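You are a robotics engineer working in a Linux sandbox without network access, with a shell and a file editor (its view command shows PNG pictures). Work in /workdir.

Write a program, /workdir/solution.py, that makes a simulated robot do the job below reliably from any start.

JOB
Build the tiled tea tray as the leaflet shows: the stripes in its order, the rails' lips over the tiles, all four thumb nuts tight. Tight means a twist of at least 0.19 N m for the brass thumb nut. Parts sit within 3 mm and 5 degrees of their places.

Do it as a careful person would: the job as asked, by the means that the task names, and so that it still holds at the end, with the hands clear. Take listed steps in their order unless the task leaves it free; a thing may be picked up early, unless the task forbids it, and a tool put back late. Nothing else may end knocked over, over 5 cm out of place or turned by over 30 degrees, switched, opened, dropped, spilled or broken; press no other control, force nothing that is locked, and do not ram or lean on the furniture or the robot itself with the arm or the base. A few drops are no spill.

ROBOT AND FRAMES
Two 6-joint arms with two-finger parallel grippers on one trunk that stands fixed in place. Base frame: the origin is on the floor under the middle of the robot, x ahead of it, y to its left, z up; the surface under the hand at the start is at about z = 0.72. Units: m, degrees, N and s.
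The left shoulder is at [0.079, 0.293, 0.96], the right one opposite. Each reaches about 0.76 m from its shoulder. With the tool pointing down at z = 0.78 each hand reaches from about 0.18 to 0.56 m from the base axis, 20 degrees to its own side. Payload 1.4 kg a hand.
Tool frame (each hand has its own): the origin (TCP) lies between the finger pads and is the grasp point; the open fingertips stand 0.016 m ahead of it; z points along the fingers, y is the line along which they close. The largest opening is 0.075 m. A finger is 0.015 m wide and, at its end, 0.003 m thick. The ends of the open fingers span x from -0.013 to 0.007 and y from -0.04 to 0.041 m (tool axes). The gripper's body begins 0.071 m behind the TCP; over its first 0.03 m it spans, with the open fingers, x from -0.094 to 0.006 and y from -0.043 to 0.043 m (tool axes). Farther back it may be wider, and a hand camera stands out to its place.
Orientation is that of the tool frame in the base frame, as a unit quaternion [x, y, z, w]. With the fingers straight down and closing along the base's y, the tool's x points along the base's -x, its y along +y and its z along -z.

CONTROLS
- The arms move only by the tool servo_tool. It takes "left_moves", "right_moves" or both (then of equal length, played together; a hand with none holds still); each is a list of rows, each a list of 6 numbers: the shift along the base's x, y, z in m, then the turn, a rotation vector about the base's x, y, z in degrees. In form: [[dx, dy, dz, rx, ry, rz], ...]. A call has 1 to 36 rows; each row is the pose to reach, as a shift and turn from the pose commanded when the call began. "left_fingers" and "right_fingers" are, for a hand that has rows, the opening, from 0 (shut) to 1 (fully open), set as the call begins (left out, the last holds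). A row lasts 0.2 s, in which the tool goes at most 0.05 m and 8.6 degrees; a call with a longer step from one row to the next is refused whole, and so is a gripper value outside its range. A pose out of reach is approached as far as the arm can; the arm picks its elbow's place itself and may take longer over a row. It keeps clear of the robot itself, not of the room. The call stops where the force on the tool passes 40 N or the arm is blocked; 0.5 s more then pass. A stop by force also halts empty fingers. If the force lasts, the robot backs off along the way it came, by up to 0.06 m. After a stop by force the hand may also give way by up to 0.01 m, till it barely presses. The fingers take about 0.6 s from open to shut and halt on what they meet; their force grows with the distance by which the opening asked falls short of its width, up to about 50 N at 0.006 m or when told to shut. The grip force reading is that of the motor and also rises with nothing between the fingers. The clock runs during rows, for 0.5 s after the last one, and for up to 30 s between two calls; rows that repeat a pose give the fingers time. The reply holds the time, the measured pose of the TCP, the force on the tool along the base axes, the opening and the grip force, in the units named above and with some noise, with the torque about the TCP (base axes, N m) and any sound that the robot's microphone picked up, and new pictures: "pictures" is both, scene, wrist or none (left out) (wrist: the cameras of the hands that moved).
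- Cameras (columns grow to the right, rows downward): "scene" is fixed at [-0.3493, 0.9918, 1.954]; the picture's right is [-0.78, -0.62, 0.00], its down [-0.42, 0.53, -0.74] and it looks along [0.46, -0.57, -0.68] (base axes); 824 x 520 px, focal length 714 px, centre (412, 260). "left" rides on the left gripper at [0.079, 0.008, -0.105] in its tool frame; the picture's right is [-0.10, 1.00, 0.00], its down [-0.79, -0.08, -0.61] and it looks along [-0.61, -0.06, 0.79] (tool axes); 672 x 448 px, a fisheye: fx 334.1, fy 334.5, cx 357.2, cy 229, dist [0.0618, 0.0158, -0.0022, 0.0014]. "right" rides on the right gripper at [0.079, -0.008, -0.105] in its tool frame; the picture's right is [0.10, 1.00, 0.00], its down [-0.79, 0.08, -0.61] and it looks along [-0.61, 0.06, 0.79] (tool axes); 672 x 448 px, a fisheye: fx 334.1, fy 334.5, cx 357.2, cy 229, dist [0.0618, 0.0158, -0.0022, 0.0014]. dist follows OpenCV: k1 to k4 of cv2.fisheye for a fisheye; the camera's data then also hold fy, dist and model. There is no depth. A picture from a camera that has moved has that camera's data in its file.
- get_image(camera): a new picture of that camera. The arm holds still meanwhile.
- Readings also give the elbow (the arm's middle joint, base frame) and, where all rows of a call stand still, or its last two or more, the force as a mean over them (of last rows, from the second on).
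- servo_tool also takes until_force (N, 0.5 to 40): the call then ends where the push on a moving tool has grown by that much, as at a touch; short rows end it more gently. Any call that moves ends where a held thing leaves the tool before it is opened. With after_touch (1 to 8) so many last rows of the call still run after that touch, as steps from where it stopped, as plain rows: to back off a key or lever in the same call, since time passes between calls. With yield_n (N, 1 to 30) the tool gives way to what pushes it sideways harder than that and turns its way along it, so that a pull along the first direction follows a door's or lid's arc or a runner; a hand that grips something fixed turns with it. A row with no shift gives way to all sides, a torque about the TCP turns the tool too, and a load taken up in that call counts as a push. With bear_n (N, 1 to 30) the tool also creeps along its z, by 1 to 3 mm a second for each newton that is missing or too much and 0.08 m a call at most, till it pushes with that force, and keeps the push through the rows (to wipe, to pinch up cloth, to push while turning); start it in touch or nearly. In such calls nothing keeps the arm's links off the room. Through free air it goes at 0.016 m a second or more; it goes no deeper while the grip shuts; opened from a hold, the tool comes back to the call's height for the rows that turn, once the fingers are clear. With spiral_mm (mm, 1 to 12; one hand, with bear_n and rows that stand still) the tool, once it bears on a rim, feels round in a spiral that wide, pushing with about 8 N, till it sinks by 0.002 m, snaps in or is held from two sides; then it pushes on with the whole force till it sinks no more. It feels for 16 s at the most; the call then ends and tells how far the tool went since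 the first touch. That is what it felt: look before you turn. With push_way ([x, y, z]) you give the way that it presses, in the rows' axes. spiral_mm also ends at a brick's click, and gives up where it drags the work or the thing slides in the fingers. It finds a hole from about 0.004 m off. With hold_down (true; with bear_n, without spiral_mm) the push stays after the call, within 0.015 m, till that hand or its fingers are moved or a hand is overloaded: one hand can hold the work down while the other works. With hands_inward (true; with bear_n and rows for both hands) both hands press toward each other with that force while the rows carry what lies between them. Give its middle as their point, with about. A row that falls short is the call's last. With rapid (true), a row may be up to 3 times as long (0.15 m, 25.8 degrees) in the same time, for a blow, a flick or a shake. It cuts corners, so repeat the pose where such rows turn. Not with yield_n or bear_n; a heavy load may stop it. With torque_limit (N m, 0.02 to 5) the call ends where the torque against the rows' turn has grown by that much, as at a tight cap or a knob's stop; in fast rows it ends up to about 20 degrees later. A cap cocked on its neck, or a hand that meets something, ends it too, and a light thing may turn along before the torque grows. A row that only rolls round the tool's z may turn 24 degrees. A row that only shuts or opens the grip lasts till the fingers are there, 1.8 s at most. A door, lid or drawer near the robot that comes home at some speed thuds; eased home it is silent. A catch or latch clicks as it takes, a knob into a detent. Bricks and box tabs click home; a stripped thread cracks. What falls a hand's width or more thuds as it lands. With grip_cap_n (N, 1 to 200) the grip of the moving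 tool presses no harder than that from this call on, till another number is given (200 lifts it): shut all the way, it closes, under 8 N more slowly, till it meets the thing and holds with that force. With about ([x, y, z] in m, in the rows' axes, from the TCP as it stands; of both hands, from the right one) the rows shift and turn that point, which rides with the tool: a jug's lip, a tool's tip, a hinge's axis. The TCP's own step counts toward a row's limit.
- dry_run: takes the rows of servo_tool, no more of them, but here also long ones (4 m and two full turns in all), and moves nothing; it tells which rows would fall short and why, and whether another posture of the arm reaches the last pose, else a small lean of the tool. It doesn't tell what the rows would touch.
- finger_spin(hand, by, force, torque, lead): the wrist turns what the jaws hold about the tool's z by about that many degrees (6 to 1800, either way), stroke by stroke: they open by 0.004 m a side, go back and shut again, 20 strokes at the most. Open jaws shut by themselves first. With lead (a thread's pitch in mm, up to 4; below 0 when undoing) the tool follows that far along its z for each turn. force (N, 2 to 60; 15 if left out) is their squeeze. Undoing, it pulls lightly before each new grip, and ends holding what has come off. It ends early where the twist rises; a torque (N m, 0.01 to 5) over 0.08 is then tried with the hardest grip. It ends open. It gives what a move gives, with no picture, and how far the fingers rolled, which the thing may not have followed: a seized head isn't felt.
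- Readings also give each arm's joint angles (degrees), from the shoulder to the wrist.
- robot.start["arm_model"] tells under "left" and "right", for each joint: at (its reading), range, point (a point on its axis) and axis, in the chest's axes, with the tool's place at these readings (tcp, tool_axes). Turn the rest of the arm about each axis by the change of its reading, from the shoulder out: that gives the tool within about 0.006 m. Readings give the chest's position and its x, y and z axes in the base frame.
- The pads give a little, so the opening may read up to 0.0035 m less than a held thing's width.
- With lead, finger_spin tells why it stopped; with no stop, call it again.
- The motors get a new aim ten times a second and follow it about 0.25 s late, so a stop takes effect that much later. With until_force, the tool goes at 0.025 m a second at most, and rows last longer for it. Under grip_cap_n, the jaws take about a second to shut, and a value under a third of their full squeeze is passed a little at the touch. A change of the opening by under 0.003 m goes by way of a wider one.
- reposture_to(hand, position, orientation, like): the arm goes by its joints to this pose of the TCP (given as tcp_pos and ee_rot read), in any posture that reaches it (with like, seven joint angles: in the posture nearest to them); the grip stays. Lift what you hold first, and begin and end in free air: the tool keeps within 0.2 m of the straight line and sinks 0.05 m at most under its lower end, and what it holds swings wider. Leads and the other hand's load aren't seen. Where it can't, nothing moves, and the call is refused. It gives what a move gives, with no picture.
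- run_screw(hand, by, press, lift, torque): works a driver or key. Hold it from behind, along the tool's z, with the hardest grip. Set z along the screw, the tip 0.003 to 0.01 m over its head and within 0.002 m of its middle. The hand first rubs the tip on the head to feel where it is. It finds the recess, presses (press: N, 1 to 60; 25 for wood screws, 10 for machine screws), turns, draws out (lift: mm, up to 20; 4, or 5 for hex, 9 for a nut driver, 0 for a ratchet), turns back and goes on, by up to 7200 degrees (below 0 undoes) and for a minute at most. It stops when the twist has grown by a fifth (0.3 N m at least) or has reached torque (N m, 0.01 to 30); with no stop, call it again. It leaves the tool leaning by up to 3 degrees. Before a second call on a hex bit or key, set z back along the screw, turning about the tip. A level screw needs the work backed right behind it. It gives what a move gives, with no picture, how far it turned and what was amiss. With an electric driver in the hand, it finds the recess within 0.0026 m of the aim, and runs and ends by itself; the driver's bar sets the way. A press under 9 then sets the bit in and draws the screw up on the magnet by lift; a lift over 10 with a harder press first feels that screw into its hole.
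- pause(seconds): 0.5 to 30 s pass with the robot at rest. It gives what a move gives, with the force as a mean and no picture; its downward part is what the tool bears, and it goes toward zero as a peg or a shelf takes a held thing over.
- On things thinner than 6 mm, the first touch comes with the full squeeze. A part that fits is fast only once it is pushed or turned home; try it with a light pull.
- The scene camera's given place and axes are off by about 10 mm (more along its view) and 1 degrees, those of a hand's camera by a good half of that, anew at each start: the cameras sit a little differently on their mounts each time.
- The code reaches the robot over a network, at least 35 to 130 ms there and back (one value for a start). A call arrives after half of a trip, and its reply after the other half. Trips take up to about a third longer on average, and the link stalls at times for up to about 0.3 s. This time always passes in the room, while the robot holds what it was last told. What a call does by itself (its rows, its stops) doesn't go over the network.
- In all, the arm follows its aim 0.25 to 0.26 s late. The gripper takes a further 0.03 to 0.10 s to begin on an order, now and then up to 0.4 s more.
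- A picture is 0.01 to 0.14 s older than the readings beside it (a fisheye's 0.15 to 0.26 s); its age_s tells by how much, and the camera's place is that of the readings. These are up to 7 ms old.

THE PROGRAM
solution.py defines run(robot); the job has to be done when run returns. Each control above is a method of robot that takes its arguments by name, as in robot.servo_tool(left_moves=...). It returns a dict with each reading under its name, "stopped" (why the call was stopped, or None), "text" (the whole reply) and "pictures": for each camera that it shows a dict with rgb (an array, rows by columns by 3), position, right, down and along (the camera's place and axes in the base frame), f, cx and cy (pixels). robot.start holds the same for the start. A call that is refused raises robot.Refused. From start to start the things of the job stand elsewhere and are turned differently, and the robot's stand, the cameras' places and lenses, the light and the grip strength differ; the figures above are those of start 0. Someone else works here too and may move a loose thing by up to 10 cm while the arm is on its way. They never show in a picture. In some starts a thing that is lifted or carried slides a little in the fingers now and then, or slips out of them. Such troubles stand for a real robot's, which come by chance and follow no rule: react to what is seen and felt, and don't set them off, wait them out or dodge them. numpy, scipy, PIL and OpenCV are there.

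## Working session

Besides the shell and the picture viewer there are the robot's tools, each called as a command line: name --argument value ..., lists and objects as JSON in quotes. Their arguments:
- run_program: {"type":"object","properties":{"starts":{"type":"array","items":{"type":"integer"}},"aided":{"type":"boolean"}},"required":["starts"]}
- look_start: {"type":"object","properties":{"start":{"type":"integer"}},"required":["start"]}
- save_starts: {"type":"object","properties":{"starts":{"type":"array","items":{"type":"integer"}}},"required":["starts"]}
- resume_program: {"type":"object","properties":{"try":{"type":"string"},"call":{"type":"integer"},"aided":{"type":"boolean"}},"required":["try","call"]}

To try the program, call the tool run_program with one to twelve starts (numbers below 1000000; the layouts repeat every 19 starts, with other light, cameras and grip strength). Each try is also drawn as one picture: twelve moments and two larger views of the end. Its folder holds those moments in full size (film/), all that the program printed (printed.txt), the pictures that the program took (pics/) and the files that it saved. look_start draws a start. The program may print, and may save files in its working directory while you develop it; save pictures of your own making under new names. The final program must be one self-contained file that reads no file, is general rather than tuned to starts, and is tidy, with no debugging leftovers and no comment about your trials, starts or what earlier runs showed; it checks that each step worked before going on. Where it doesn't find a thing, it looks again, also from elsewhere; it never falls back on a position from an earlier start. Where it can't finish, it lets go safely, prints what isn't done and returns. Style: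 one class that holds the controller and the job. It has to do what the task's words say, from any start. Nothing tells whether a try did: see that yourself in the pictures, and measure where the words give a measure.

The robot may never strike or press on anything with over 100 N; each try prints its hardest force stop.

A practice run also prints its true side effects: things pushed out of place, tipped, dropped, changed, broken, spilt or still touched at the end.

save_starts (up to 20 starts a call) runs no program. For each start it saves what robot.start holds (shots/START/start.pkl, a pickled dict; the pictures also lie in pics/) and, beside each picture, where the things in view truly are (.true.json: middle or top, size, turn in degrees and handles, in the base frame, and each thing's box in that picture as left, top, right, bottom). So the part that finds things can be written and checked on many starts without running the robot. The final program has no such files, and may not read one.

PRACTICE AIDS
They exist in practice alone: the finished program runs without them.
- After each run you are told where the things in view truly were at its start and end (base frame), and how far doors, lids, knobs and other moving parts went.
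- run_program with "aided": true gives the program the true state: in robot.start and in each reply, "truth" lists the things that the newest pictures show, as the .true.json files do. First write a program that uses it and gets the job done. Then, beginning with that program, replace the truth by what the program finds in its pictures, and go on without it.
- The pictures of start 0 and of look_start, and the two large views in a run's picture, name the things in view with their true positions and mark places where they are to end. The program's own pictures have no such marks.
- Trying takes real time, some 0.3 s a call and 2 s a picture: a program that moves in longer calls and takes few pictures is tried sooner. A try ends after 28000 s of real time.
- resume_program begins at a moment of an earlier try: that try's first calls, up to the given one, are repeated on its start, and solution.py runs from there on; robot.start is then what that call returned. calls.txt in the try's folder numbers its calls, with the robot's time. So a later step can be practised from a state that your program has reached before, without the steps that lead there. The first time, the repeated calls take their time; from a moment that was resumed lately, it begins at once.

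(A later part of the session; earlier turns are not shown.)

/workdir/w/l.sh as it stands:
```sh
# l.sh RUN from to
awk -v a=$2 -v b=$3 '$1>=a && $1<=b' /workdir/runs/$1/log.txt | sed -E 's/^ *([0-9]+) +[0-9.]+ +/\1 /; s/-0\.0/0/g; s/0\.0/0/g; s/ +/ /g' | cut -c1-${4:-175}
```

```bash
cd /workdir; python w/v.py 015_start103 333 334 336 337 -c 2; cat src/d_arm.py | head -125
```

```text
# ---------------------------------------------------------------- the arms
# Joints: azimuth, shoulder, elbow, wrist pitch, wrist lean and roll.  All of this takes stacks.

DOWN = np.diag([-1.0, 1.0, -1.0, 1.0])
SHOULDER_OUT, UPPER_ARM, FOREARM, ELBOW_STRAIGHT = 0.020, 0.264, 0.2522, 13.75 * DEG
WRIST, HAND, TCP_ASIDE = 0.0739, 0.1665, 0.0442
JOINT_LOW = np.array([-120, -12, 27, -60, -60, -113]) * DEG
JOINT_HIGH = np.array([120, 105, 152, 82, 60, 113]) * DEG
ELBOW_EASY = 40 * DEG  # with a straighter elbow, the hand sags for some seconds after a move
# Spread of an arm's errors: joint offsets, wrist sag, pose of its foot and of its tool, arm sag.
ARM_ERRORS = np.r_[np.full(6, 3.5 * DEG), 0.5 * DEG, 0.3 * DEG, np.full(3, 0.01), np.full(3, 0.6 * DEG),
                   np.full(3, 0.002), np.full(3, 0.4 * DEG), np.full(2, 0.6 * DEG)]


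def about(axis, angle):
    angle = np.asarray(angle, float)
    pose = np.tile(np.eye(4), angle.shape + (1, 1))
    i, j = (axis + 1) % 3, (axis + 2) % 3
    pose[..., i, i] = pose[..., j, j] = np.cos(angle)
    pose[..., j, i], pose[..., i, j] = np.sin(angle), -np.sin(angle)
    return pose


def tool_pose(position, yaw=0.0, tilt=0.0, lean=0.0):
    """Fingers down; tilt points them away from the camera, lean to one side."""
    return rigid(position) @ about(2, yaw) @ about(0, lean) @ about(1, -tilt) @ DOWN


def forward(joints):
    """The tool's pose in the frame of the arm's foot."""
    azimuth, shoulder, elbow, pitch, lean, roll = np.moveaxis(joints, -1, 0)
    return (about(2, azimuth) @ rigid((SHOULDER_OUT, 0, 0)) @ about(1, shoulder) @ rigid((0, 0, UPPER_ARM))
            @ about(1, elbow - ELBOW_STRAIGHT) @ rigid((0, 0, FOREARM)) @ about(1, pitch + ELBOW_STRAIGHT - np.pi)
            @ rigid((0, 0, -WRIST)) @ about(0, lean) @ about(2, roll) @ rigid((-TCP_ASIDE, 0, -HAND)) @ DOWN)


def backward(pose):
    """The joints for a tool pose.  Out of reach, the elbow goes on past straight."""
    wrist = pose[..., :3, 3] - TCP_ASIDE * pose[..., :3, 0] - HAND * pose[..., :3, 2]
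    azimuth = np.arctan2(wrist[..., 1], wrist[..., 0])
    turn = about(2, -azimuth) @ pose @ DOWN
    slant = np.arctan2(turn[..., 0, 2], turn[..., 2, 2])
    out = norm(wrist[..., :2]) + WRIST * np.sin(slant) - SHOULDER_OUT
    up = wrist[..., 2] + WRIST * np.cos(slant)
    cosine = (out ** 2 + up ** 2 - UPPER_ARM ** 2 - FOREARM ** 2) / (2 * UPPER_ARM * FOREARM)
    bend = np.arccos(np.clip(cosine, -1, 1)) - 3 * np.maximum(cosine - 1, 0)
    shoulder = np.arctan2(out, up) - np.arctan2(FOREARM * np.sin(bend), UPPER_ARM + FOREARM * np.cos(bend))
    elbow = bend + ELBOW_STRAIGHT
    return np.stack([azimuth, shoulder, elbow, slant + np.pi - shoulder - elbow,
                     -np.arcsin(np.clip(turn[..., 1, 2], -1, 1)), np.arctan2(turn[..., 1, 0], turn[..., 1, 1])], -1)


def joint_offsets(errors, joints):
    offsets = np.zeros_like(joints) + errors[:6]
    upper, fore = np.sin(joints[..., 1]), np.sin(joints[..., 1:3].sum(-1) - ELBOW_STRAIGHT)
    hand = np.sin(joints[..., 1:4].sum(-1))
    offsets[..., 1] += errors[20] * (upper + 0.6 * fore + 0.15 * hand - 1)
    offsets[..., 2] += errors[21] * (fore + 0.25 * hand - 1)
    offsets[..., 3] += errors[6] * hand
    offsets[..., 4] -= errors[7] * np.sin(joints[..., 4])
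    return offsets


def true_tool(foot, errors, read):
    """Where the tool truly is when it reads like that."""
    joints = backward(inverse(foot) @ read)
    return (foot @ rigid(errors[8:11], errors[11:14]) @ forward(joints + joint_offsets(errors, joints))
            @ rigid(errors[14:17], errors[17:20]))


def joints_for(foot, errors, tool):
    """The joints, as read and as they truly are, that put the tool there."""
    joints = backward(inverse(foot @ rigid(errors[8:11], errors[11:14])) @ tool
                      @ inverse(rigid(errors[14:17], errors[17:20])))
    return joints - joint_offsets(errors, joints), joints


def joint_room(joints):
    """The least distance of any joint from its limit; negative beyond it."""
    return np.minimum(joints - JOINT_LOW, JOINT_HIGH - joints).min(-1)


def stand_room(foot, read):
    """How far the gripper and its camera stay from the box round the robot's stand, which no arm enters."""
    x, y, z = np.moveaxis(read[..., :3, :] @ np.array([(-0.037, 0, -0.057, 1), (0.086, 0, -0.133, 1)]).T, -2, 0)
    beyond = np.maximum(np.stack([x - 0.142, np.abs(y) - 0.417, z - foot[2, 3] + 0.106], -1), 0)
    return (norm(beyond) - (0.09, 0.035)).min(-1)


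def path_between(start, goal, pace):
    """Poses for the rows of a move, in the foot's frame.  The wrist swings round the foot, so that
    the way stays within reach, and a level load stays level."""
    def numbers(pose):
        wrist = pose[:3, 3] - TCP_ASIDE * pose[:3, 0] - HAND * pose[:3, 2]
        azimuth = np.arctan2(wrist[1], wrist[0])
        turn = about(2, -azimuth) @ pose @ DOWN
        return np.array([azimuth, norm(wrist[:2]), pose[2, 3], np.arctan2(-turn[0, 1], turn[1, 1]),
                         np.arctan2(turn[2, 0], turn[2, 2]), np.arcsin(turn[2, 1])])

    def pose_at(share):
        azimuth, radius, height, yaw, tilt, lean = first + share * (last - first)
        pose = tool_pose((0, 0, 0), azimuth + yaw, tilt, lean)
        pose[:3, 3] = radius * about(2, azimuth)[:3, 0] + TCP_ASIDE * pose[:3, 0] + HAND * pose[:3, 2]
        pose[2, 3] = height
        drawn_in = np.tile(pose, (100, 1, 1))
        drawn_in[:, :3, 3] -= np.outer(0.002 * np.arange(100), about(2, azimuth)[:3, 0])
        joints = backward(drawn_in)
        joints = joints[np.argmax(joints[:, 2] > JOINT_LOW[2] - 7 * DEG)]
        pose = forward(np.clip(joints, JOINT_LOW - 7 * DEG, JOINT_HIGH + 4 * DEG))
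        return raised(pose, height - pose[2, 3])

    first, last = numbers(start), numbers(goal)
    count = 6
    for margin in (1.0, 1.1, 1.1):
        poses = [pose_at(share) for share in np.linspace(0, 1, count + 1)]
        steps = np.array([difference(b, a) for a, b in zip(poses, poses[1:])])
        longest = max(norm(steps[:, :3]).max() / 0.044, norm(steps[:, 3:]).max() / (7.5 * DEG), 1e-6) / pace
        if margin > 1 and longest < margin:
            break
        count = int(np.ceil(count * longest))
    return [pose_at((index + 1) / count) for index in range(count)]
```

View /workdir/w/a.png

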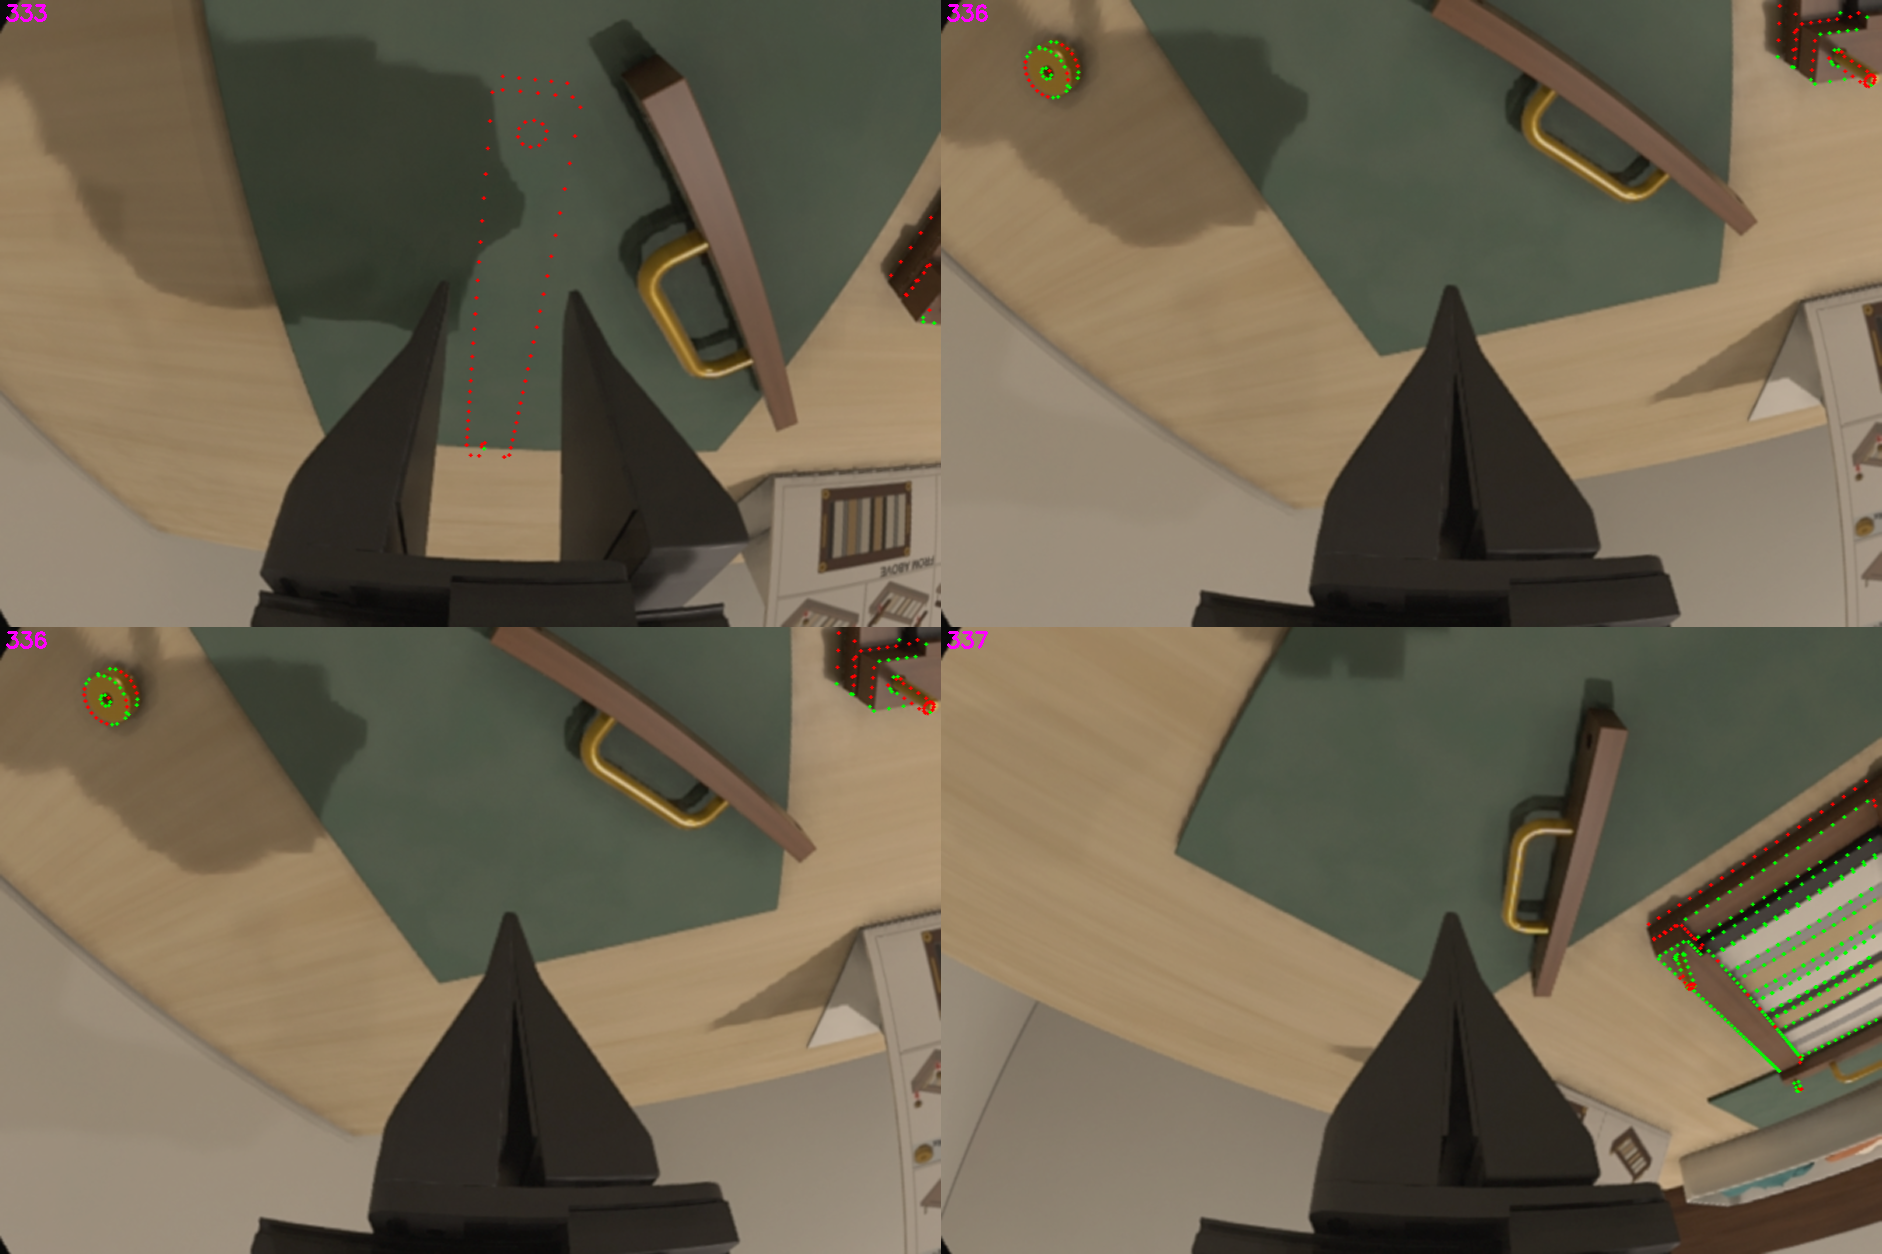

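```bash
cd /workdir; bash w/l.sh 015_start103 315 345 170; for r in runs/015_* runs/017_*; do echo $r $(grep -c 'held thing\|left the tool' $r/log.txt) $(grep -E 'TROUBLE' $r/log.txt | grep -c stopped); done
```

```text
315 . l [433.4 81.8 787.2 -88.9] lag [0.9 0.4 -0.2 -0.2 0 0.3] F [-0.8 0 1.7] Mz 02 G 0 gap 34.0 PIC 
315 look [-0.1 -1.3 -0.1 -0.2 0.2 -0.2] fix [-0.1 -1.3 -0.1 -0.2 0.2 -0.2] share 0.70 focus 0.77 [437.3 70.6 740 91.2] tilt 00
315 PLAN bar [437.3 70.6 740 91.2] left cost 0.24 off -200 rot [0 0 0] spot None
316 . l [433.3 82.1 760.9 -89.4] lag [0.7 -0.2 -0.5 -0.3 -0.1 -0.2] F [1.0 0.3 1.1] Mz 03 G 0 gap 34.0 
317 . l [433.2 82.5 760.6 -89.2] lag [0.6 0.2 -0.8 -0.2 0.2 -0.1] F [-3.1 2.5 1.5] Mz 02 G 51 gap 22.1 
317 gripped bar gap 22.10 of 23.00
318 . l [433.4 82.1 771.8 -89.2] lag [0.2 -0.5 -3.8 0.1 0.1 0] F [0.2 -0.8 -1.9] Mz 06 G 51 gap 22.1 
319 . l [451.3 219.0 803.1 0.5] lag [0.7 1.5 -0.2 -0.1 -0.1 0] F [0 -0.2 1.0] Mz 01 G 51 gap 22.1 PIC 
319 look [1.1 0.7 -0.4 -0.2 0.1 -0.1] fix [1.1 0.7 -0.4 -0.2 0.1 -0.1] share 0.70 held 0.71 [20.8 0 21.5] [0 0 0.2]
320 . l [449.0 241.2 793.4 0.8] lag [0.1 -0.7 -2.4 -0.1 0.1 0] F [-0.6 -0.1 -1.3] Mz 02 G 51 gap 22.1 PIC 
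320 firm [-1.2 -0.6 0.5 0.1 0 0.1] fix [-0.1 0.1 0 0 0.2 0] share 0.73 held 0.77 [20.8 0 21.3] [0 0.4 0.2]
320 line_up [1.3 1.3 -2.0 0 -0.6 0.1]
321 . l [449.6 241.8 794.2 0.8] lag [-0.2 -1.2 -3.1 0 0.4 0.1] F [0.3 0.1 -1.5] Mz 02 G 51 gap 22.1 PIC 
321 firm [-0.1 -0.3 -0.1 0 0 0] fix [-0.2 -0.2 -0.1 0 0.2 0] share 0.72 held 0.70 [20.9 0 21.3] [0 0.5 0.2]
321 line_up [0.8 0.9 -1.3 -0.1 -0.5 0.1]
322 . l [450.1 242.7 795.4 0.9] lag [-0.1 -1.1 -2.8 0 0.2 0.2] F [1.5 0.2 -1.6] Mz 01 G 52 gap 22.1 PIC 
322 firm [0.3 0 0 0 0 -0.1] fix [0.1 -0.2 -0.1 0 0.2 -0.1] share 0.72 held 0.76 [20.8 0 21.2] [0 0.3 0.2]
322 line_up [-0.2 0 0.2 0 0.3 0.1]
323 . l [449.7 242.1 780.9 0.8] lag [-0.2 -0.6 -1.3 0 -0.4 0] F [0.8 0 -0.6] Mz 01 G 51 gap 22.1 PIC 
323 firm [-0.2 0.6 0.2 0 0 0.2] fix [-0.2 0.4 0.1 0 0.2 0.1] share 0.72 held 0.77 [20.8 0 21.4] [0 0.5 0.2]
323 PECK bar aim [0 0 0] at [0.4 -0.1 -10.2 0 0.1 0.2] ends [-10.1 -10.4] [ True True]
324 . l [450 241.5 774.8 0.7] lag [-0.1 -0.5 -0.9 0 -0.1 0.1] F [0.4 1.3 0.4] Mz 03 G 52 gap 22.1 PIC 
324 firm [-0.2 0.5 0 0 0 0.1] fix [-0.4 1.0 0.1 0 0.2 0.2] share 0.72 held 0.79 [20.6 0 21.1] [0 0.7 0.2]
324 PECK bar aim [0 0 0] at [0.5 -0.1 -16.1 0 0 0.2] ends [-16.2 -16.1] [ True True]
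325 . l [449.9 241.2 769.3 0.7] lag [-0.6 -0.2 -0.6 0 0 0.2] F [-1.2 0.4 0.6] Mz 02 G 51 gap 22.1 
326 . l [450.4 241.1 768.8 0.3] lag [-0.1 -0.3 -1.1 0 0.2 -0.2] F [1.1 0.1 0.4] Mz 02 G 0 gap 34.0 
327 . l [451.6 241.6 805.0 0.3] lag [1.1 0.3 -3.8 0 0 0] F [0 0.3 -1.2] Mz 02 G 0 gap 34.0 PIC 
327 look [0.6 -0.4 -0.1 0 0 -0.1] fix [0.3 0.6 0 0 0.2 0.1] share 0.72 focus 0.70 [471.5 251.2 747.0 -178.8] tilt 00
327 THREAD end 0.70 [-0.5 0.2 0 0 0 0.2]
328 . l [540.4 240.1 842.2 -40.7] lag [1.6 -0.2 0.2 0.4 -0.1 0.4] F [-5.2 0.3 0.6] Mz 02 G 38 gap 0.1 PIC 
328 look [1.1 1.1 -0.1 -0.1 0.1 0.1] fix [1.1 1.1 -0.1 -0.1 0.1 0.1] share 0.72
329 . l [542.1 238.8 841.0 28.6] lag [0.2 -0.3 -1.2 -0.2 -0.2 -0.4] F [-3.4 0.3 0.5] Mz 02 G 37 gap 0.1 PIC 
329 look [-0.4 -2.4 0.6 0.2 0.3 -0.3] fix [0.7 -1.3 0.5 0.1 0.3 -0.2] share 0.77
330 . l [398.5 242.2 840.4 -43.5] lag [0.1 1.9 -1.7 0 0 0.2] F [2.7 -0.9 -0.3] Mz 04 G 37 gap 0.1 PIC 
330 look [0.9 1.0 0.8 0.1 0.2 0.1] fix [0.9 1.0 0.8 0.1 0.2 0.1] share 0.64
331 . l [402.8 237.6 840.1 25.8] lag [1.2 -1.4 -1.2 0.1 -0.2 -0.4] F [0.2 -0.5 0.3] Mz 02 G 38 gap 0.1 PIC 
331 look [-0.7 -1.5 0.4 -0.1 0.1 -0.2] fix [0.3 -0.5 1.1 0 0.3 -0.1] share 0.76
331 INSPECT bar 0.61 [-1.0 0.2 0.6 0.1 0 0.2]
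331 STEP 17 the right bar
332 . l [264.1 479.1 944.1 41.3] lag [-0.4 0.7 -2.4 0.3 -0.1 -0.2] F [-0.5 -0.4 -0.7] Mz 03 G 38 gap 0.1 
333 . r [557.6 -254.9 773.9 3.0] lag [-0.6 -2.3 0 0 -0.2 -0.3] F [-3.1 -0.2 0.4] Mz 00 G 0 gap 34.1 PIC 
333 look [0.4 -0.1 0.4 0 -0.1 0.1] fix [0.4 -0.1 0.4 0 -0.1 0.1] share 02 focus 02 [608.1 -242.0 728.0 0.9] tilt 00
333 TROUBLE the bar is not where it was
334 . r [556.4 -254.9 772.2 3.4] lag [-1.8 -1.7 -1.7 0.1 -0.1 0.1] F [3.0 0.6 -0.2] Mz 01 G 0 gap 42.0 
335 . r [555.3 -255.0 819.4 3.5] lag [-1.6 -0.1 -1.7 0 0.1 0.1] F [1.3 -0.1 0] Mz 02 G 0 gap 42.0 
336 . r [553.9 -238.7 849.5 -21.2] lag [-1.0 -1.0 -0.7 0.2 -0.1 0.3] F [4.5 0.3 0.1] Mz 03 G 40 gap 0 PIC 
336 look [-0.5 0.8 -0.7 0.1 0 -0.1] fix [-0.3 0.7 -0.2 0.1 0 -0.1] share 0.82
337 . r [558.9 -258.6 851.0 38.1] lag [-0.5 -0.6 0.2 0 -0.1 -0.1] F [2.8 1.0 1.0] Mz 01 G 40 gap 0 PIC 
337 look [0.3 -0.7 0.2 -0.1 0 0.1] fix [0 0 0 0 0 0] share None
337 scan [608.1 -242.0 720] missing [('bar', None)]
338 . r [373.7 -224.6 850.4 -16.2] lag [-0.8 1.1 -0.3 -0.1 -0.1 0.1] F [-1.1 -1.0 -0.7] Mz 00 G 40 gap 0 PIC 
338 look [-0.2 -1.5 -1.0 0.3 0 -0.1] fix [-0.2 -1.5 -1.0 0.3 0 -0.1] share 0.73
339 . r [370.3 -244.5 850.4 43.3] lag [-0.2 0.6 -1.4 0 -0.3 0] F [0.5 -0.6 0.1] Mz 02 G 40 gap 0 PIC 
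339 look [-0.1 -0.2 0.5 -0.1 -0.1 0.1] fix [-0.3 -1.7 -0.7 0.2 -0.1 0] share 0.85
339 scan [399.3 -232.9 720] missing [('bar', None)]
340 . r [249.3 -477.9 950.3 -39.7] lag [-1.0 0.3 -0.3 -0.1 -0.1 -0.2] F [-0.1 0.4 -1.1] Mz 04 G 40 gap 0 
341 . l [524.5 71.1 843.2 -56.1] lag [1.3 -0.1 -0.4 -0.1 -0.1 0.1] F [-5.3 2.7 -0.4] Mz 05 G 38 gap 0.1 PIC 
341 look [0.6 1.2 -0.5 0.1 -0.1 -0.1] fix [0.6 1.2 -0.5 0.1 -0.1 -0.1] share 0.74
342 . l [508.4 54.3 843.1 3.6] lag [0 -1.4 -1.2 -0.1 0.1 -0.3] F [-0.7 1.5 -1.1] Mz 01 G 37 gap 0.1 PIC 
342 look [-0.5 -1.3 0.5 -0.1 0.1 0.1] fix [0 0 0 0 0 0] share None
342 scan [675.3 1.9 720] missing [('bar', None)]
343 . l [265.2 477.8 947.1 41.7] lag [-0.5 -0.3 -1.2 0.1 -0.2 0.2] F [-0.1 -1.0 -0.5] Mz 06 G 38 gap 0.1 
344 . r [556.0 -209.4 851.1 -17.8] lag [-0.7 -1.1 0.4 0.2 -0.1 0.3] F [1.4 -0.1 2.5] Mz 03 G 40 gap 0 PIC 
344 look [0 0 0 0 0 0] fix [0 0 0 0 0 0] share None
345 . r [561.7 -227.9 850 41.4] lag [0 -0.4 -0.7 -0.2 -0.2 -0.1] F [1.6 0.6 0.5] Mz 02 G 40 gap 0 PIC 
345 look [0 0 0 0 0 0] fix [0 0 0 0 0 0] share None
345 scan [678.7 -198.1 720] missing [('bar', None)]
runs/015_start100 0 0
runs/015_start101 0 0
runs/015_start102 0 0
runs/015_start103 0 0
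runs/015_start104 0 2
runs/015_start105 0 3
runs/015_start106 1 1
runs/015_start95 0 0
runs/015_start96 0 0
runs/015_start97 0 0
runs/015_start98 0 0
runs/015_start99 0 0
runs/017_start107 0 0
runs/017_start108 0 0
runs/017_start109 0 0
runs/017_start110 2 2
runs/017_start111 0 0
runs/017_start112 1 1
runs/017_start113 2 2
runs/017_start114 0 0
runs/017_start115 1 1
runs/017_start116 0 0
runs/017_start117 2 2
runs/017_start118 0 0
```

```bash
cd /workdir; grep -E '^[0-9 ]+\. r .*PIC' runs/015_start103/log.txt | awk '{print $1,$4,$5,$6,$7}' | awk '$1<334' | tr '\n' ';' | cut -c1-3000; echo; grep -E 'STEP|PLAN' runs/015_start103/log.txt | sed -n 20,45p | cut -c1-140; cat w/nv.py; ls runs/015_start103/film
```

```text
 159  364.4 STEP 10 tile 10
 160  376.3 PLAN tile-grey [592.7 530.8 728.0 1.6] left cost 1.90 off -34.41 rot [7.0 -16.0 -1.0] spot [473.6 98.4 740.0 -29.0]
 170  394.5 PLAN tile-grey [473.9 99.0 740.0 -28.9] left cost 0.25 off -22.23 rot [0.0 -8.0 0.0] spot None
 185  416.8 STEP 11 tile 11
 186  421.7 PLAN tile-white [593.0 490.7 728.0 1.6] left cost 0.78 off -24.41 rot [0.0 -16.0 0.0] spot None
 201  445.3 STEP 12 tile 12
 202  459.1 PLAN tile-black [651.0 218.4 720.0 -70.2] left cost 3.27 off -24.41 rot [13.9 -15.9 -2.0] spot [473.6 98.4 740.0 -29.0]
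 213  476.8 PLAN tile-black [471.7 97.7 740.0 -28.6] left cost 0.77 off -24.41 rot [0.0 -16.0 0.0] spot None
 235  507.7 STEP 13 the check of the tiles
 239  524.6 STEP 14 the front rail
 241  545.4 PLAN rail [538.5 -182.2 728.0 1.0] right cost 0.14 off -115.00 rot [0.0 0.0 0.0] spot [473.6 98.4 740.0 16.0]
 253  571.7 PLAN rail [472.7 98.5 740.0 16.1] left cost 0.50 off -105.00 rot [0.0 0.0 0.0] spot None
 273  620.3 STEP 15 the back rail
 274  634.9 PLAN rail [537.8 -124.4 728.0 1.0] right cost 0.21 off -115.00 rot [0.0 0.0 0.0] spot [473.6 98.4 740.0 76.0]
 284  661.1 PLAN rail [472.7 98.2 740.0 75.6] left cost 0.95 off 105.00 rot [0.0 -0.0 180.0] spot None
 301  710.0 STEP 16 the left bar
 303  722.5 PLAN bar [609.8 -304.3 728.0 1.0] right cost 0.50 off -42.23 rot [0.0 -8.0 0.0] spot [439.1 72.8 740.0 -89.0]
 315  751.0 PLAN bar [437.3 70.6 740.0 91.2] left cost 0.24 off -20.00 rot [0.0 0.0 0.0] spot None
 331  792.2 STEP 17 the right bar
"python nv.py run call x y z [call x y z ...] : crops round points"
from v import *
from b1 import crop
a=sys.argv[1:]; ims=[]; run=None
while a:
    if 'start' in a[0]: run=a.pop(0); continue
    n=int(a.pop(0)); p=np.array([float(a.pop(0)) for _ in range(3)])/1000
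    view,parts,tool=look_view(run,n); im=np.ascontiguousarray(crop(view,p,45,2.6)); cv2.putText(im,str(n),(5,20),0,.6,(255,0,255),2); ims.append(im)
cv2.imwrite('/workdir/w/a.png',mont(ims,min(5,len(ims))))
00_0s.png
01_44s.png
02_106s.png
03_190s.png
04_265s.png
05_364s.png
06_572s.png
07_788s.png
08_978s.png
09_1154s.png
10_1427s.png
11_1601s.png
```

```bash
cd /workdir; python w/v.py 015_start103 241 274 303 333 -c 2 -n; bash w/l.sh 015_start103 301 309 150
```

```text
301 . l [555.8 216.9 826.6 26.1] lag [1.0 -0.5 0.4 0.2 0 -0.4] F [0 0.2 1.4] Mz 03 G 39 gap 0.3 PIC 
301 look [-0.3 -0.5 -0.8 0 0 0] fix [0.1 -0.9 -0.7 -0.1 0.1 -0.1] share 0.62
301 INSPECT rail 0.73 [1.1 -0.3 0 0.3 0.2 0]
301 STEP 16 the left bar
302 . l [263.8 479.9 948.9 41.7] lag [-1.0 1.7 -0.1 0.1 -0.2 0.1] F [-0.8 -1.5 0.4] Mz 02 G 39 gap 0.3 
303 . r [560.5 -313.9 775.1 3.3] lag [2.7 0 1.2 -0.1 -0.3 0.1] F [-0.2 0.3 0.3] Mz 02 G 0 gap 34.3 PIC 
303 look [-1.1 0.3 -0.1 0.3 0.3 0.1] fix [-1.1 0.3 -0.1 0.3 0.3 0.1] share 0.78 focus 0.83 [609.8 -304.3 728.0 1.0] tilt 00
303 PLAN bar [609.8 -304.3 728.0 1.0] right cost 0.50 off -42.23 rot [0 -8.0 0] spot [439.1 72.8 740 -89.0]
304 . r [561.1 -314.9 749.7 3.2] lag [1.7 0.1 1.7 0.1 -0.2 -0.1] F [-0.3 0 0.8] Mz 01 G 0 gap 34.3 
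305 . r [558.1 -316.0 745.6 3.3] lag [0 -1.0 -0.9 0.3 0 0] F [4.0 -0.3 -1.2] Mz 00 G 0 gap 34.3 
306 . r [558.9 -315.3 746.6 3.3] lag [-0.2 -1.1 -1.8 0 0 0.1] F [2.7 -0.8 -0.1] Mz 01 G 0 gap 34.3 
307 . r [559.0 -315.5 749.0 3.2] lag [-0.4 -1.6 -0.5 -0.2 0 0] F [-1.3 -0.6 -0.9] Mz 02 G 0 gap 34.3 
308 . r [559.0 -315.2 748.9 3.2] lag [-0.4 -1.3 -0.6 -0.2 0 0] F [-0.4 0.1 -0.3] Mz 02 G 51 gap 22.2 
308 gripped bar gap 22.20 of 23.00
309 . r [557.1 -316.3 761.1 3.2] lag [-2.0 -1.2 -2.8 0.1 0.4 0] F [1.6 0.7 -2.9] Mz 01 G 51 gap 22.2 
```

View /workdir/w/a.png

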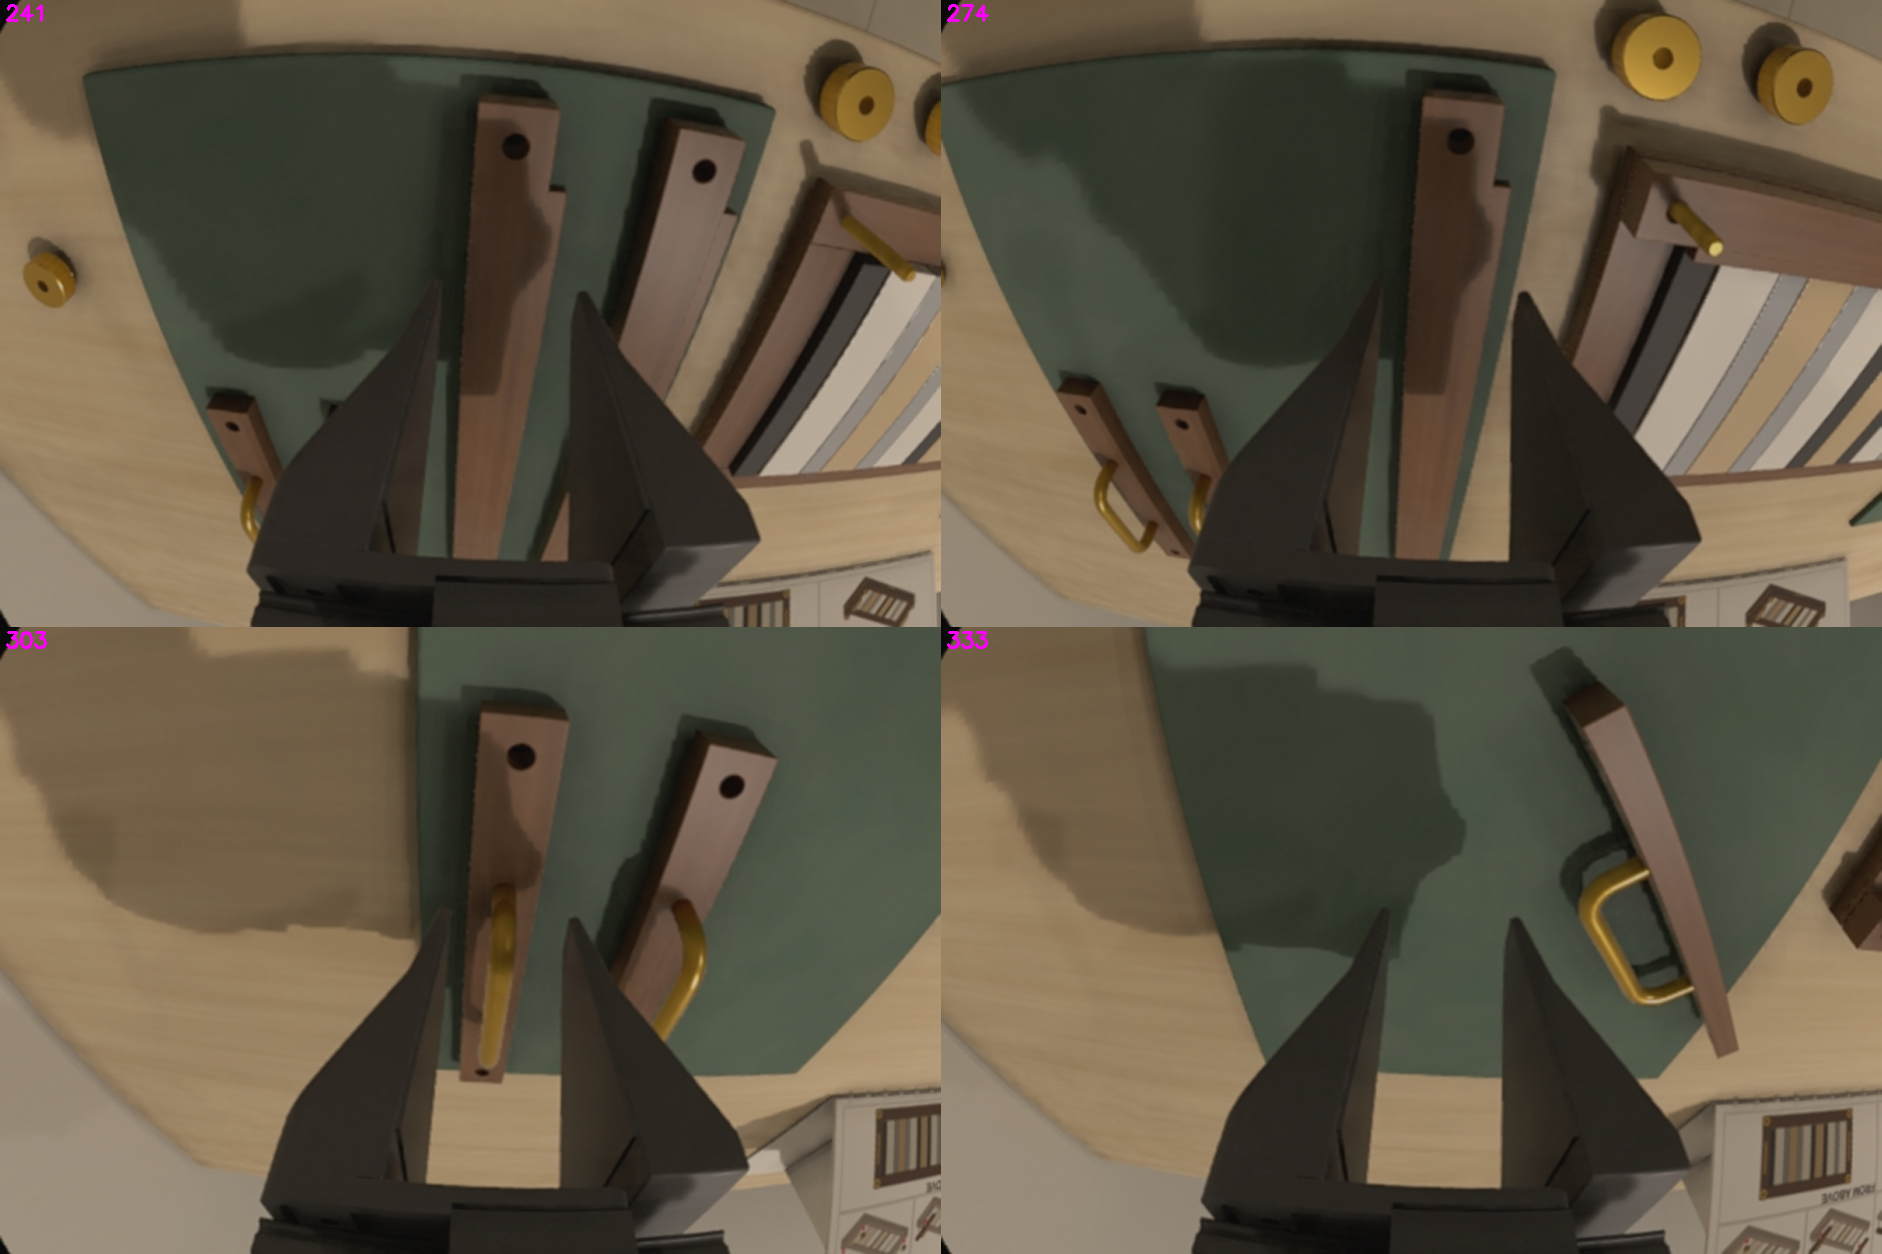

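```bash
cd /workdir/w; sed -n 1,60p v.py; cat b1.py | head -30; sed -n 1,175p ../src/c_vision.py
```

```text
"python w/v.py run call[:x0,y0,w,h] ... [-s scale] [-n]  -> w/a.png"
from lib import *
def looks(run):
    out={}; f=open(rundir(run)+'/looks.pkl','rb')
    while True:
        try: r=pickle.load(f); out[r[0]]=r
        except EOFError: return out
def look_view(run,n,R=None,L=None):
    R=R or replies(run,[n]); L=L or looks(run)
    _,side,pose,wood,tool,gap,things=L[n]
    view=make_view(R[n][2]['pictures'][side],pose,wood); mask_hand(view,tool,gap)
    return view,[make_part(k,c,p) for k,c,p in things],tool
if __name__=='__main__':
    a=sys.argv[1:]; scale=1.4; plain='-n' in a; cols=2
    if plain: a.remove('-n')
    if '-s' in a: i=a.index('-s'); scale=float(a[i+1]); del a[i:i+2]
    if '-c' in a: i=a.index('-c'); cols=int(a[i+1]); del a[i:i+2]
    ims=[]; run=None
    for c in a:
        if 'start' in c: run=c; continue
        n=int(c.split(':')[0]); R=replies(run,range(n,n+6)); n=next(k for k in range(n,n+6) if R[k][2]['pictures']); L=looks(run) if os.path.exists(rundir(run)+'/looks.pkl') else {}
        if n in L:
            view,parts,tool=look_view(run,n,R,L); im=draw(view,[] if plain else parts,scale,mask=False,gain=120)
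        else: im=cv2.resize(list(R[n][2]['pictures'].values())[0]['rgb'][...,::-1],None,fx=scale,fy=scale,interpolation=cv2.INTER_CUBIC)
        if ':' in c:
            x,y,w,h=[int(int(v)*scale) for v in c.split(':')[1].split(',')]; im=im[y:y+h,x:x+w]
        im=np.ascontiguousarray(im); cv2.putText(im,str(n),(5,20),0,.7,(255,0,255),2); ims.append(im)
    cv2.imwrite('w/a.png',mont(ims,min(cols,len(ims))))
from lib import *
def state(run,pat):
    n,st,ex=pickle.load(open(sorted(glob.glob('/workdir/runs/%s/st/*%s*.pkl'%(run,pat)))[0],'rb'))
    b=TrayBuilder.__new__(TrayBuilder); b.snags=[]; vars(b).update(st)
    for p in b.things(): p.sure=getattr(p,"sure",False)
    return b,ex
def crop(view,p,r=70,s=2.2):
    u=project(view,np.array([p]))[0].astype(int); im=np.pad(view.image[...,::-1],((r+300,r+300),(r+300,r+300),(0,0)))
    u=np.clip(u,-299,900); return cv2.resize(im[u[1]+300:u[1]+300+2*r,u[0]+300:u[0]+300+2*r] if u[1]<740 else im[:2*r,:2*r],None,fx=s,fy=s,interpolation=cv2.INTER_CUBIC)
if __name__=='__main__':
    rows=[]
    for run,pats,p in (('015_start97',('0162_scan','0177_scan'),(.614,.097,.725)),('015_start95',('step9',),(.662,.246,.725))):
        ims=[]
        if run.endswith('97'):
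            for pat in pats:
                b,(views,place)=state(run,pat); ims+=[crop(v,p,110,1.4) for v in views]
        else:
            b,(sightings,shots)=state(run,'shots')
            views=best_views([b.develop(s) for s in sightings+shots],np.array(p),4); ims=[crop(v,p,110,1.4) for v in views]
        rows.append(np.hstack((ims+[0*ims[0]]*4)[:4]))
    cv2.imwrite('/workdir/w/a.png',np.vstack(rows))

# ---------------------------------------------------------------- pictures

FINGER_Z = np.array([-68, -50, -40, -30, -20, -10, -5, 0, 4, 8, 12, 16]) * MM
FINGER_THICKNESS = np.array([31, 23.7, 19.6, 15.45, 11.25, 7.25, 6.5, 5.6, 4.9, 4.2, 3.5, 2.7]) * MM
FINGER_BACK = -np.array([80, 65, 56.5, 47.4, 38.6, 29.7, 25.1, 20.7, 16.9, 12.2, 7.7, 3.2]) * MM
FINGER_FRONT, TIP = 0.006, 0.016
CONTRAST = np.array([[0.3, 0.4, 0.3], [1.6, -1.6, 0.0], [0.0, -1.2, 1.2]], np.float32)


def camera_pose(picture):
    return frame([picture['right'], picture['down'], picture['along']], picture['position'])


def make_view(picture, pose, wood):
    """A picture with its lens, its camera's pose and the colour that the table has in it."""
    image = cv2.GaussianBlur(np.asarray(picture['rgb']), (0, 0), 0.6)
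    return Record(image=image, wood=np.asarray(wood, np.float32), pose=pose,
                  focal=np.array([picture['f'], picture.get('fy', picture['f'])]),
                  centre=np.array([picture['cx'], picture['cy']]), dist=picture.get('dist'),
                  clear=np.ones(image.shape[:2], np.uint8))


def to_pixels(view, local):
    """Pixels of points given in the camera's frame."""
    if view.dist is None:
        return local[..., :2] / np.maximum(local[..., 2:], 1e-3) * view.focal + view.centre
    radius = np.maximum(np.hypot(local[..., 0], local[..., 1]), 1e-9)
    angle, k = np.minimum(np.arctan2(radius, local[..., 2]), 1.6), view.dist
    square = angle * angle
    bent = angle * (1 + square * (k[0] + square * (k[1] + square * (k[2] + square * k[3]))))
    return local[..., :2] * (bent / radius)[..., None] * view.focal + view.centre


def project(view, points):
    return to_pixels(view, (points - view.pose[:3, 3]) @ view.pose[:3, :3])


def sample(image, pixels, nearest=False):
    """The image's values at any array of pixels; zero outside of it."""
    grid = pixels.astype(np.float32).reshape(len(pixels), -1, 2)
    values = cv2.remap(image, grid, None, cv2.INTER_NEAREST if nearest else cv2.INTER_LINEAR)
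    return values.reshape(pixels.shape[:-1] + image.shape[2:])


def balanced(view, rgb):
    """Colours scaled so that the table's wood is 1 in each channel."""
    return (rgb.astype(np.float32) + 4) / view.wood


def log_colour(rgb):
    logs = np.log(np.maximum(rgb, 0.01))
    return logs @ np.array([[0, 1, 0], [1, -1.7, 0.7], [0, -1, 1]], np.float32).T


def likeness(colour, wanted, spread=(0.7, 0.07, 0.2)):
    """From 0 to 1: how like the wanted log colour these are, in light or in shadow."""
    scaled = (colour - np.asarray(wanted, np.float32)) / np.asarray(spread, np.float32)
    return np.exp(-0.5 * (scaled * scaled).sum(-1))


def mask_hand(view, tool, gap):
    """Marks the pixels that the hand's own fingers and body cover."""
    front = np.full_like(FINGER_Z, FINGER_FRONT)
    hulls = [[(x, y, z) for x in (-0.09, FINGER_FRONT) for y in np.linspace(-0.05, 0.05, 9)
              for z in (-0.066, -0.11)]]
    for side in (-1, 1):
        hulls.append(np.vstack([np.c_[x, side * (gap / 2 + y), FINGER_Z] for x, y in
                                ((front, 0 * front), (FINGER_BACK, 0 * front), (front, FINGER_THICKNESS))]))
    covered = np.zeros_like(view.clear)
    for hull in hulls:
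        pixels = np.round(project(view, apply(tool, hull))).astype(np.int32)
        cv2.fillConvexPoly(covered, cv2.convexHull(pixels), 1)
    covered[[0, -1]] = covered[:, [0, -1]] = 1
    view.clear = 1 - cv2.dilate(covered, np.ones((7, 7), np.uint8))


def mask_part(view, part):
    """Marks the pixels that a part covers."""
    covered = np.zeros_like(view.clear)
    for low, high in part.boxes:
        cuts = np.linspace(low[0], high[0], 2 + int((high[0] - low[0]) / 0.03))
        for ends in zip(cuts, cuts[1:]):
            corners = apply(part.pose, list(itertools.product(ends, (low[1], high[1]), (low[2], high[2]))))
            cv2.fillConvexPoly(covered, cv2.convexHull(np.round(project(view, corners)).astype(np.int32)), 1)
    view.clear = view.clear * (1 - cv2.dilate(covered, np.ones((7, 7), np.uint8)))


def hidden(points, eye, parts):
    """Which of the points lie behind a part's box, as seen from the eye."""
    frames = np.array([inverse(part.pose) for part in parts for _ in part.boxes])
    boxes = np.concatenate([part.boxes for part in parts])
    start = points @ frames[:, :3, :3].transpose(0, 2, 1) + frames[:, None, :3, 3]
    ray = (frames[:, :3, :3] @ eye + frames[:, :3, 3])[:, None] - start + 1e-9
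    low, high = (boxes[:, :1] + 3e-4 - start) / ray, (boxes[:, 1:] - 3e-4 - start) / ray
    enter, leave = np.minimum(low, high).max(-1), np.maximum(low, high).min(-1)
    return ((leave > np.maximum(enter, 0)) & (enter < 1)).any(0)


def visible_outline(view, part, others):
    """The samples of a part's edges that the view shows, in the base frame."""
    eye = apply(inverse(part.pose), view.pose[:3, 3])
    rows = NUT_UNDERSIDE if part.kind == 'nut' and eye[2] < 0 else part.outline
    top, out, drop = rows[:, :3], rows[:, 3:6], rows[:, 6:7]
    along = np.cross(UP, out)
    across = eye - top - ((eye - top) * along).sum(1)[:, None] * along
    wall = np.maximum(view.focal[0] * np.abs(drop[:, 0]) * (unit(across) * out).sum(1) / norm(eye - top), 0)
    thin, wide = wall < 3, wall >= 3
    points = [top - 0.4 * drop * UP * (thin & (wall > 0))[:, None], (top - drop * UP)[wide]]
    tangents, inward = [along, along[wide]], [-out, np.sign(drop[wide]) * UP]
    noise = [np.where(thin, 0.4 + 0.3 * wall, 0.5), np.full(wide.sum(), 0.9)]
    colours, groups = [rows[:, 7:10], rows[wide, 7:10]], [rows[:, 10], np.full(wide.sum(), -1)]
    if part.kind == 'board':
        for stud in STUDS:
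            sight = np.r_[eye[:2] - stud, 0]
            if norm(sight) > 0.3 * (eye[2] - STUD_TOP):
                side = np.repeat([[1], [-1]], 7, 0) * unit(np.cross(UP, sight))
                heights = np.tile(np.linspace(FRAME_TOP + 0.004, STUD_TOP - 0.004, 7), 2)
                points.append(np.r_[stud, 0] + heights[:, None] * UP + STUD_RADIUS * side)
                tangents.append(np.tile(UP, (14, 1)))
                inward.append(-side)
                noise.append(np.full(14, 0.5))
                colours.append(np.tile(COLOURS['brass'], (14, 1)))
                groups.append(np.full(14, 4))
    points, turn = apply(part.pose, np.vstack(points)), part.pose[:3, :3].T
    inward, groups = np.vstack(inward) @ turn, np.concatenate(groups)
    keep = sample(view.clear, project(view, points), True) > 0
    if keep.any():
        close = [other for other in others if norm(other.pose[:3, 3] - part.pose[:3, 3])
                 < (other.size[0] + part.size[0]) / 2 + 4 * other.boxes[..., 2].max()]
        keep[keep] = ~hidden((points - MM * inward * (groups == 4)[:, None])[keep], view.pose[:3, 3], [part, *close])
    return Record(points=points[keep], tangents=np.vstack(tangents)[keep] @ turn,
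                  inward=inward[keep], noise=np.concatenate(noise)[keep],
                  colours=np.vstack(colours)[keep], groups=groups[keep])


def find_edges(view, edge, reach):
    """Looks across each sample, by so many pixels, and notes the strongest steps of colour."""
    offsets = np.vstack([np.zeros(3), np.eye(3) * 1e-4])[:, None]
    pixels, *shifted = project(view, edge.points + offsets)
    slopes = np.stack([(other - pixels) / 1e-4 for other in shifted], -1)
    along = unit(np.einsum('nij,nj->ni', slopes, edge.tangents))
    across = np.c_[-along[:, 1], along[:, 0]]
    slope = np.einsum('ni,nij->nj', across, slopes)
    outward = -np.sign((slope * edge.inward).sum(1))[:, None]
    across, edge.slope = across * outward, slope * outward
    steps = np.arange(-reach - 2.5, reach + 2.6, 0.5)
    line = pixels[:, None] + steps[:, None] * across[:, None]
    profile = sum(balanced(view, sample(view.image, line + k * along[:, None])) for k in (-1.5, 0, 1.5)) / 3
    jump = norm((profile[:, 4:] - profile[:, :-4]) @ CONTRAST.T)
    before, here, after = jump[:, 2:-4], jump[:, 3:-3], jump[:, 4:-2]
    contrast = here / (profile[:, :-10].mean(-1) / 2 + profile[:, 10:].mean(-1) / 2 + 0.15)
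    spread = np.where(edge.colours[:, None, 2:] < -0.5, (1.0, 0.3, 0.45), (1.0, 0.09, 0.3))
    own = likeness(log_colour(profile[:, :-10]), edge.colours[:, None], spread)
    faint = np.where((edge.colours == COLOURS['beige']).all(1), 0.005, 0.012)[:, None]
    strength = (here >= before) * (here > after) * contrast ** 2 / (contrast ** 2 + faint)
    strength *= (0.35 + 0.65 * own) * sample(view.clear, line[:, 5:-5], True)
    place = steps[5:-5] + 0.25 * (after - before) / np.maximum(2 * here - before - after, 1e-9)
    best = np.argsort(-strength, 1)[:, :2 + int(reach) // 3]
    edge.peaks, edge.strength = np.take_along_axis(place, best, 1), np.take_along_axis(strength, best, 1)
    return edge


def measure(view, part, others, reach):
    """The part's edges in the view; None if it is out of sight or too far off to tell much."""
    if norm(view.pose[:3, 3] - part.pose[:3, 3]) > 0.42 + 0.6 * part.size[0]:
        return None
    edge = visible_outline(view, part, others)
    return find_edges(view, edge, reach) if len(edge.points) else None


def response(edge, pivot):
    """How far, in pixels, each sample moves across its edge for a step of nudged()."""
    return np.c_[edge.slope, np.cross(edge.points - pivot, edge.slope)]
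```

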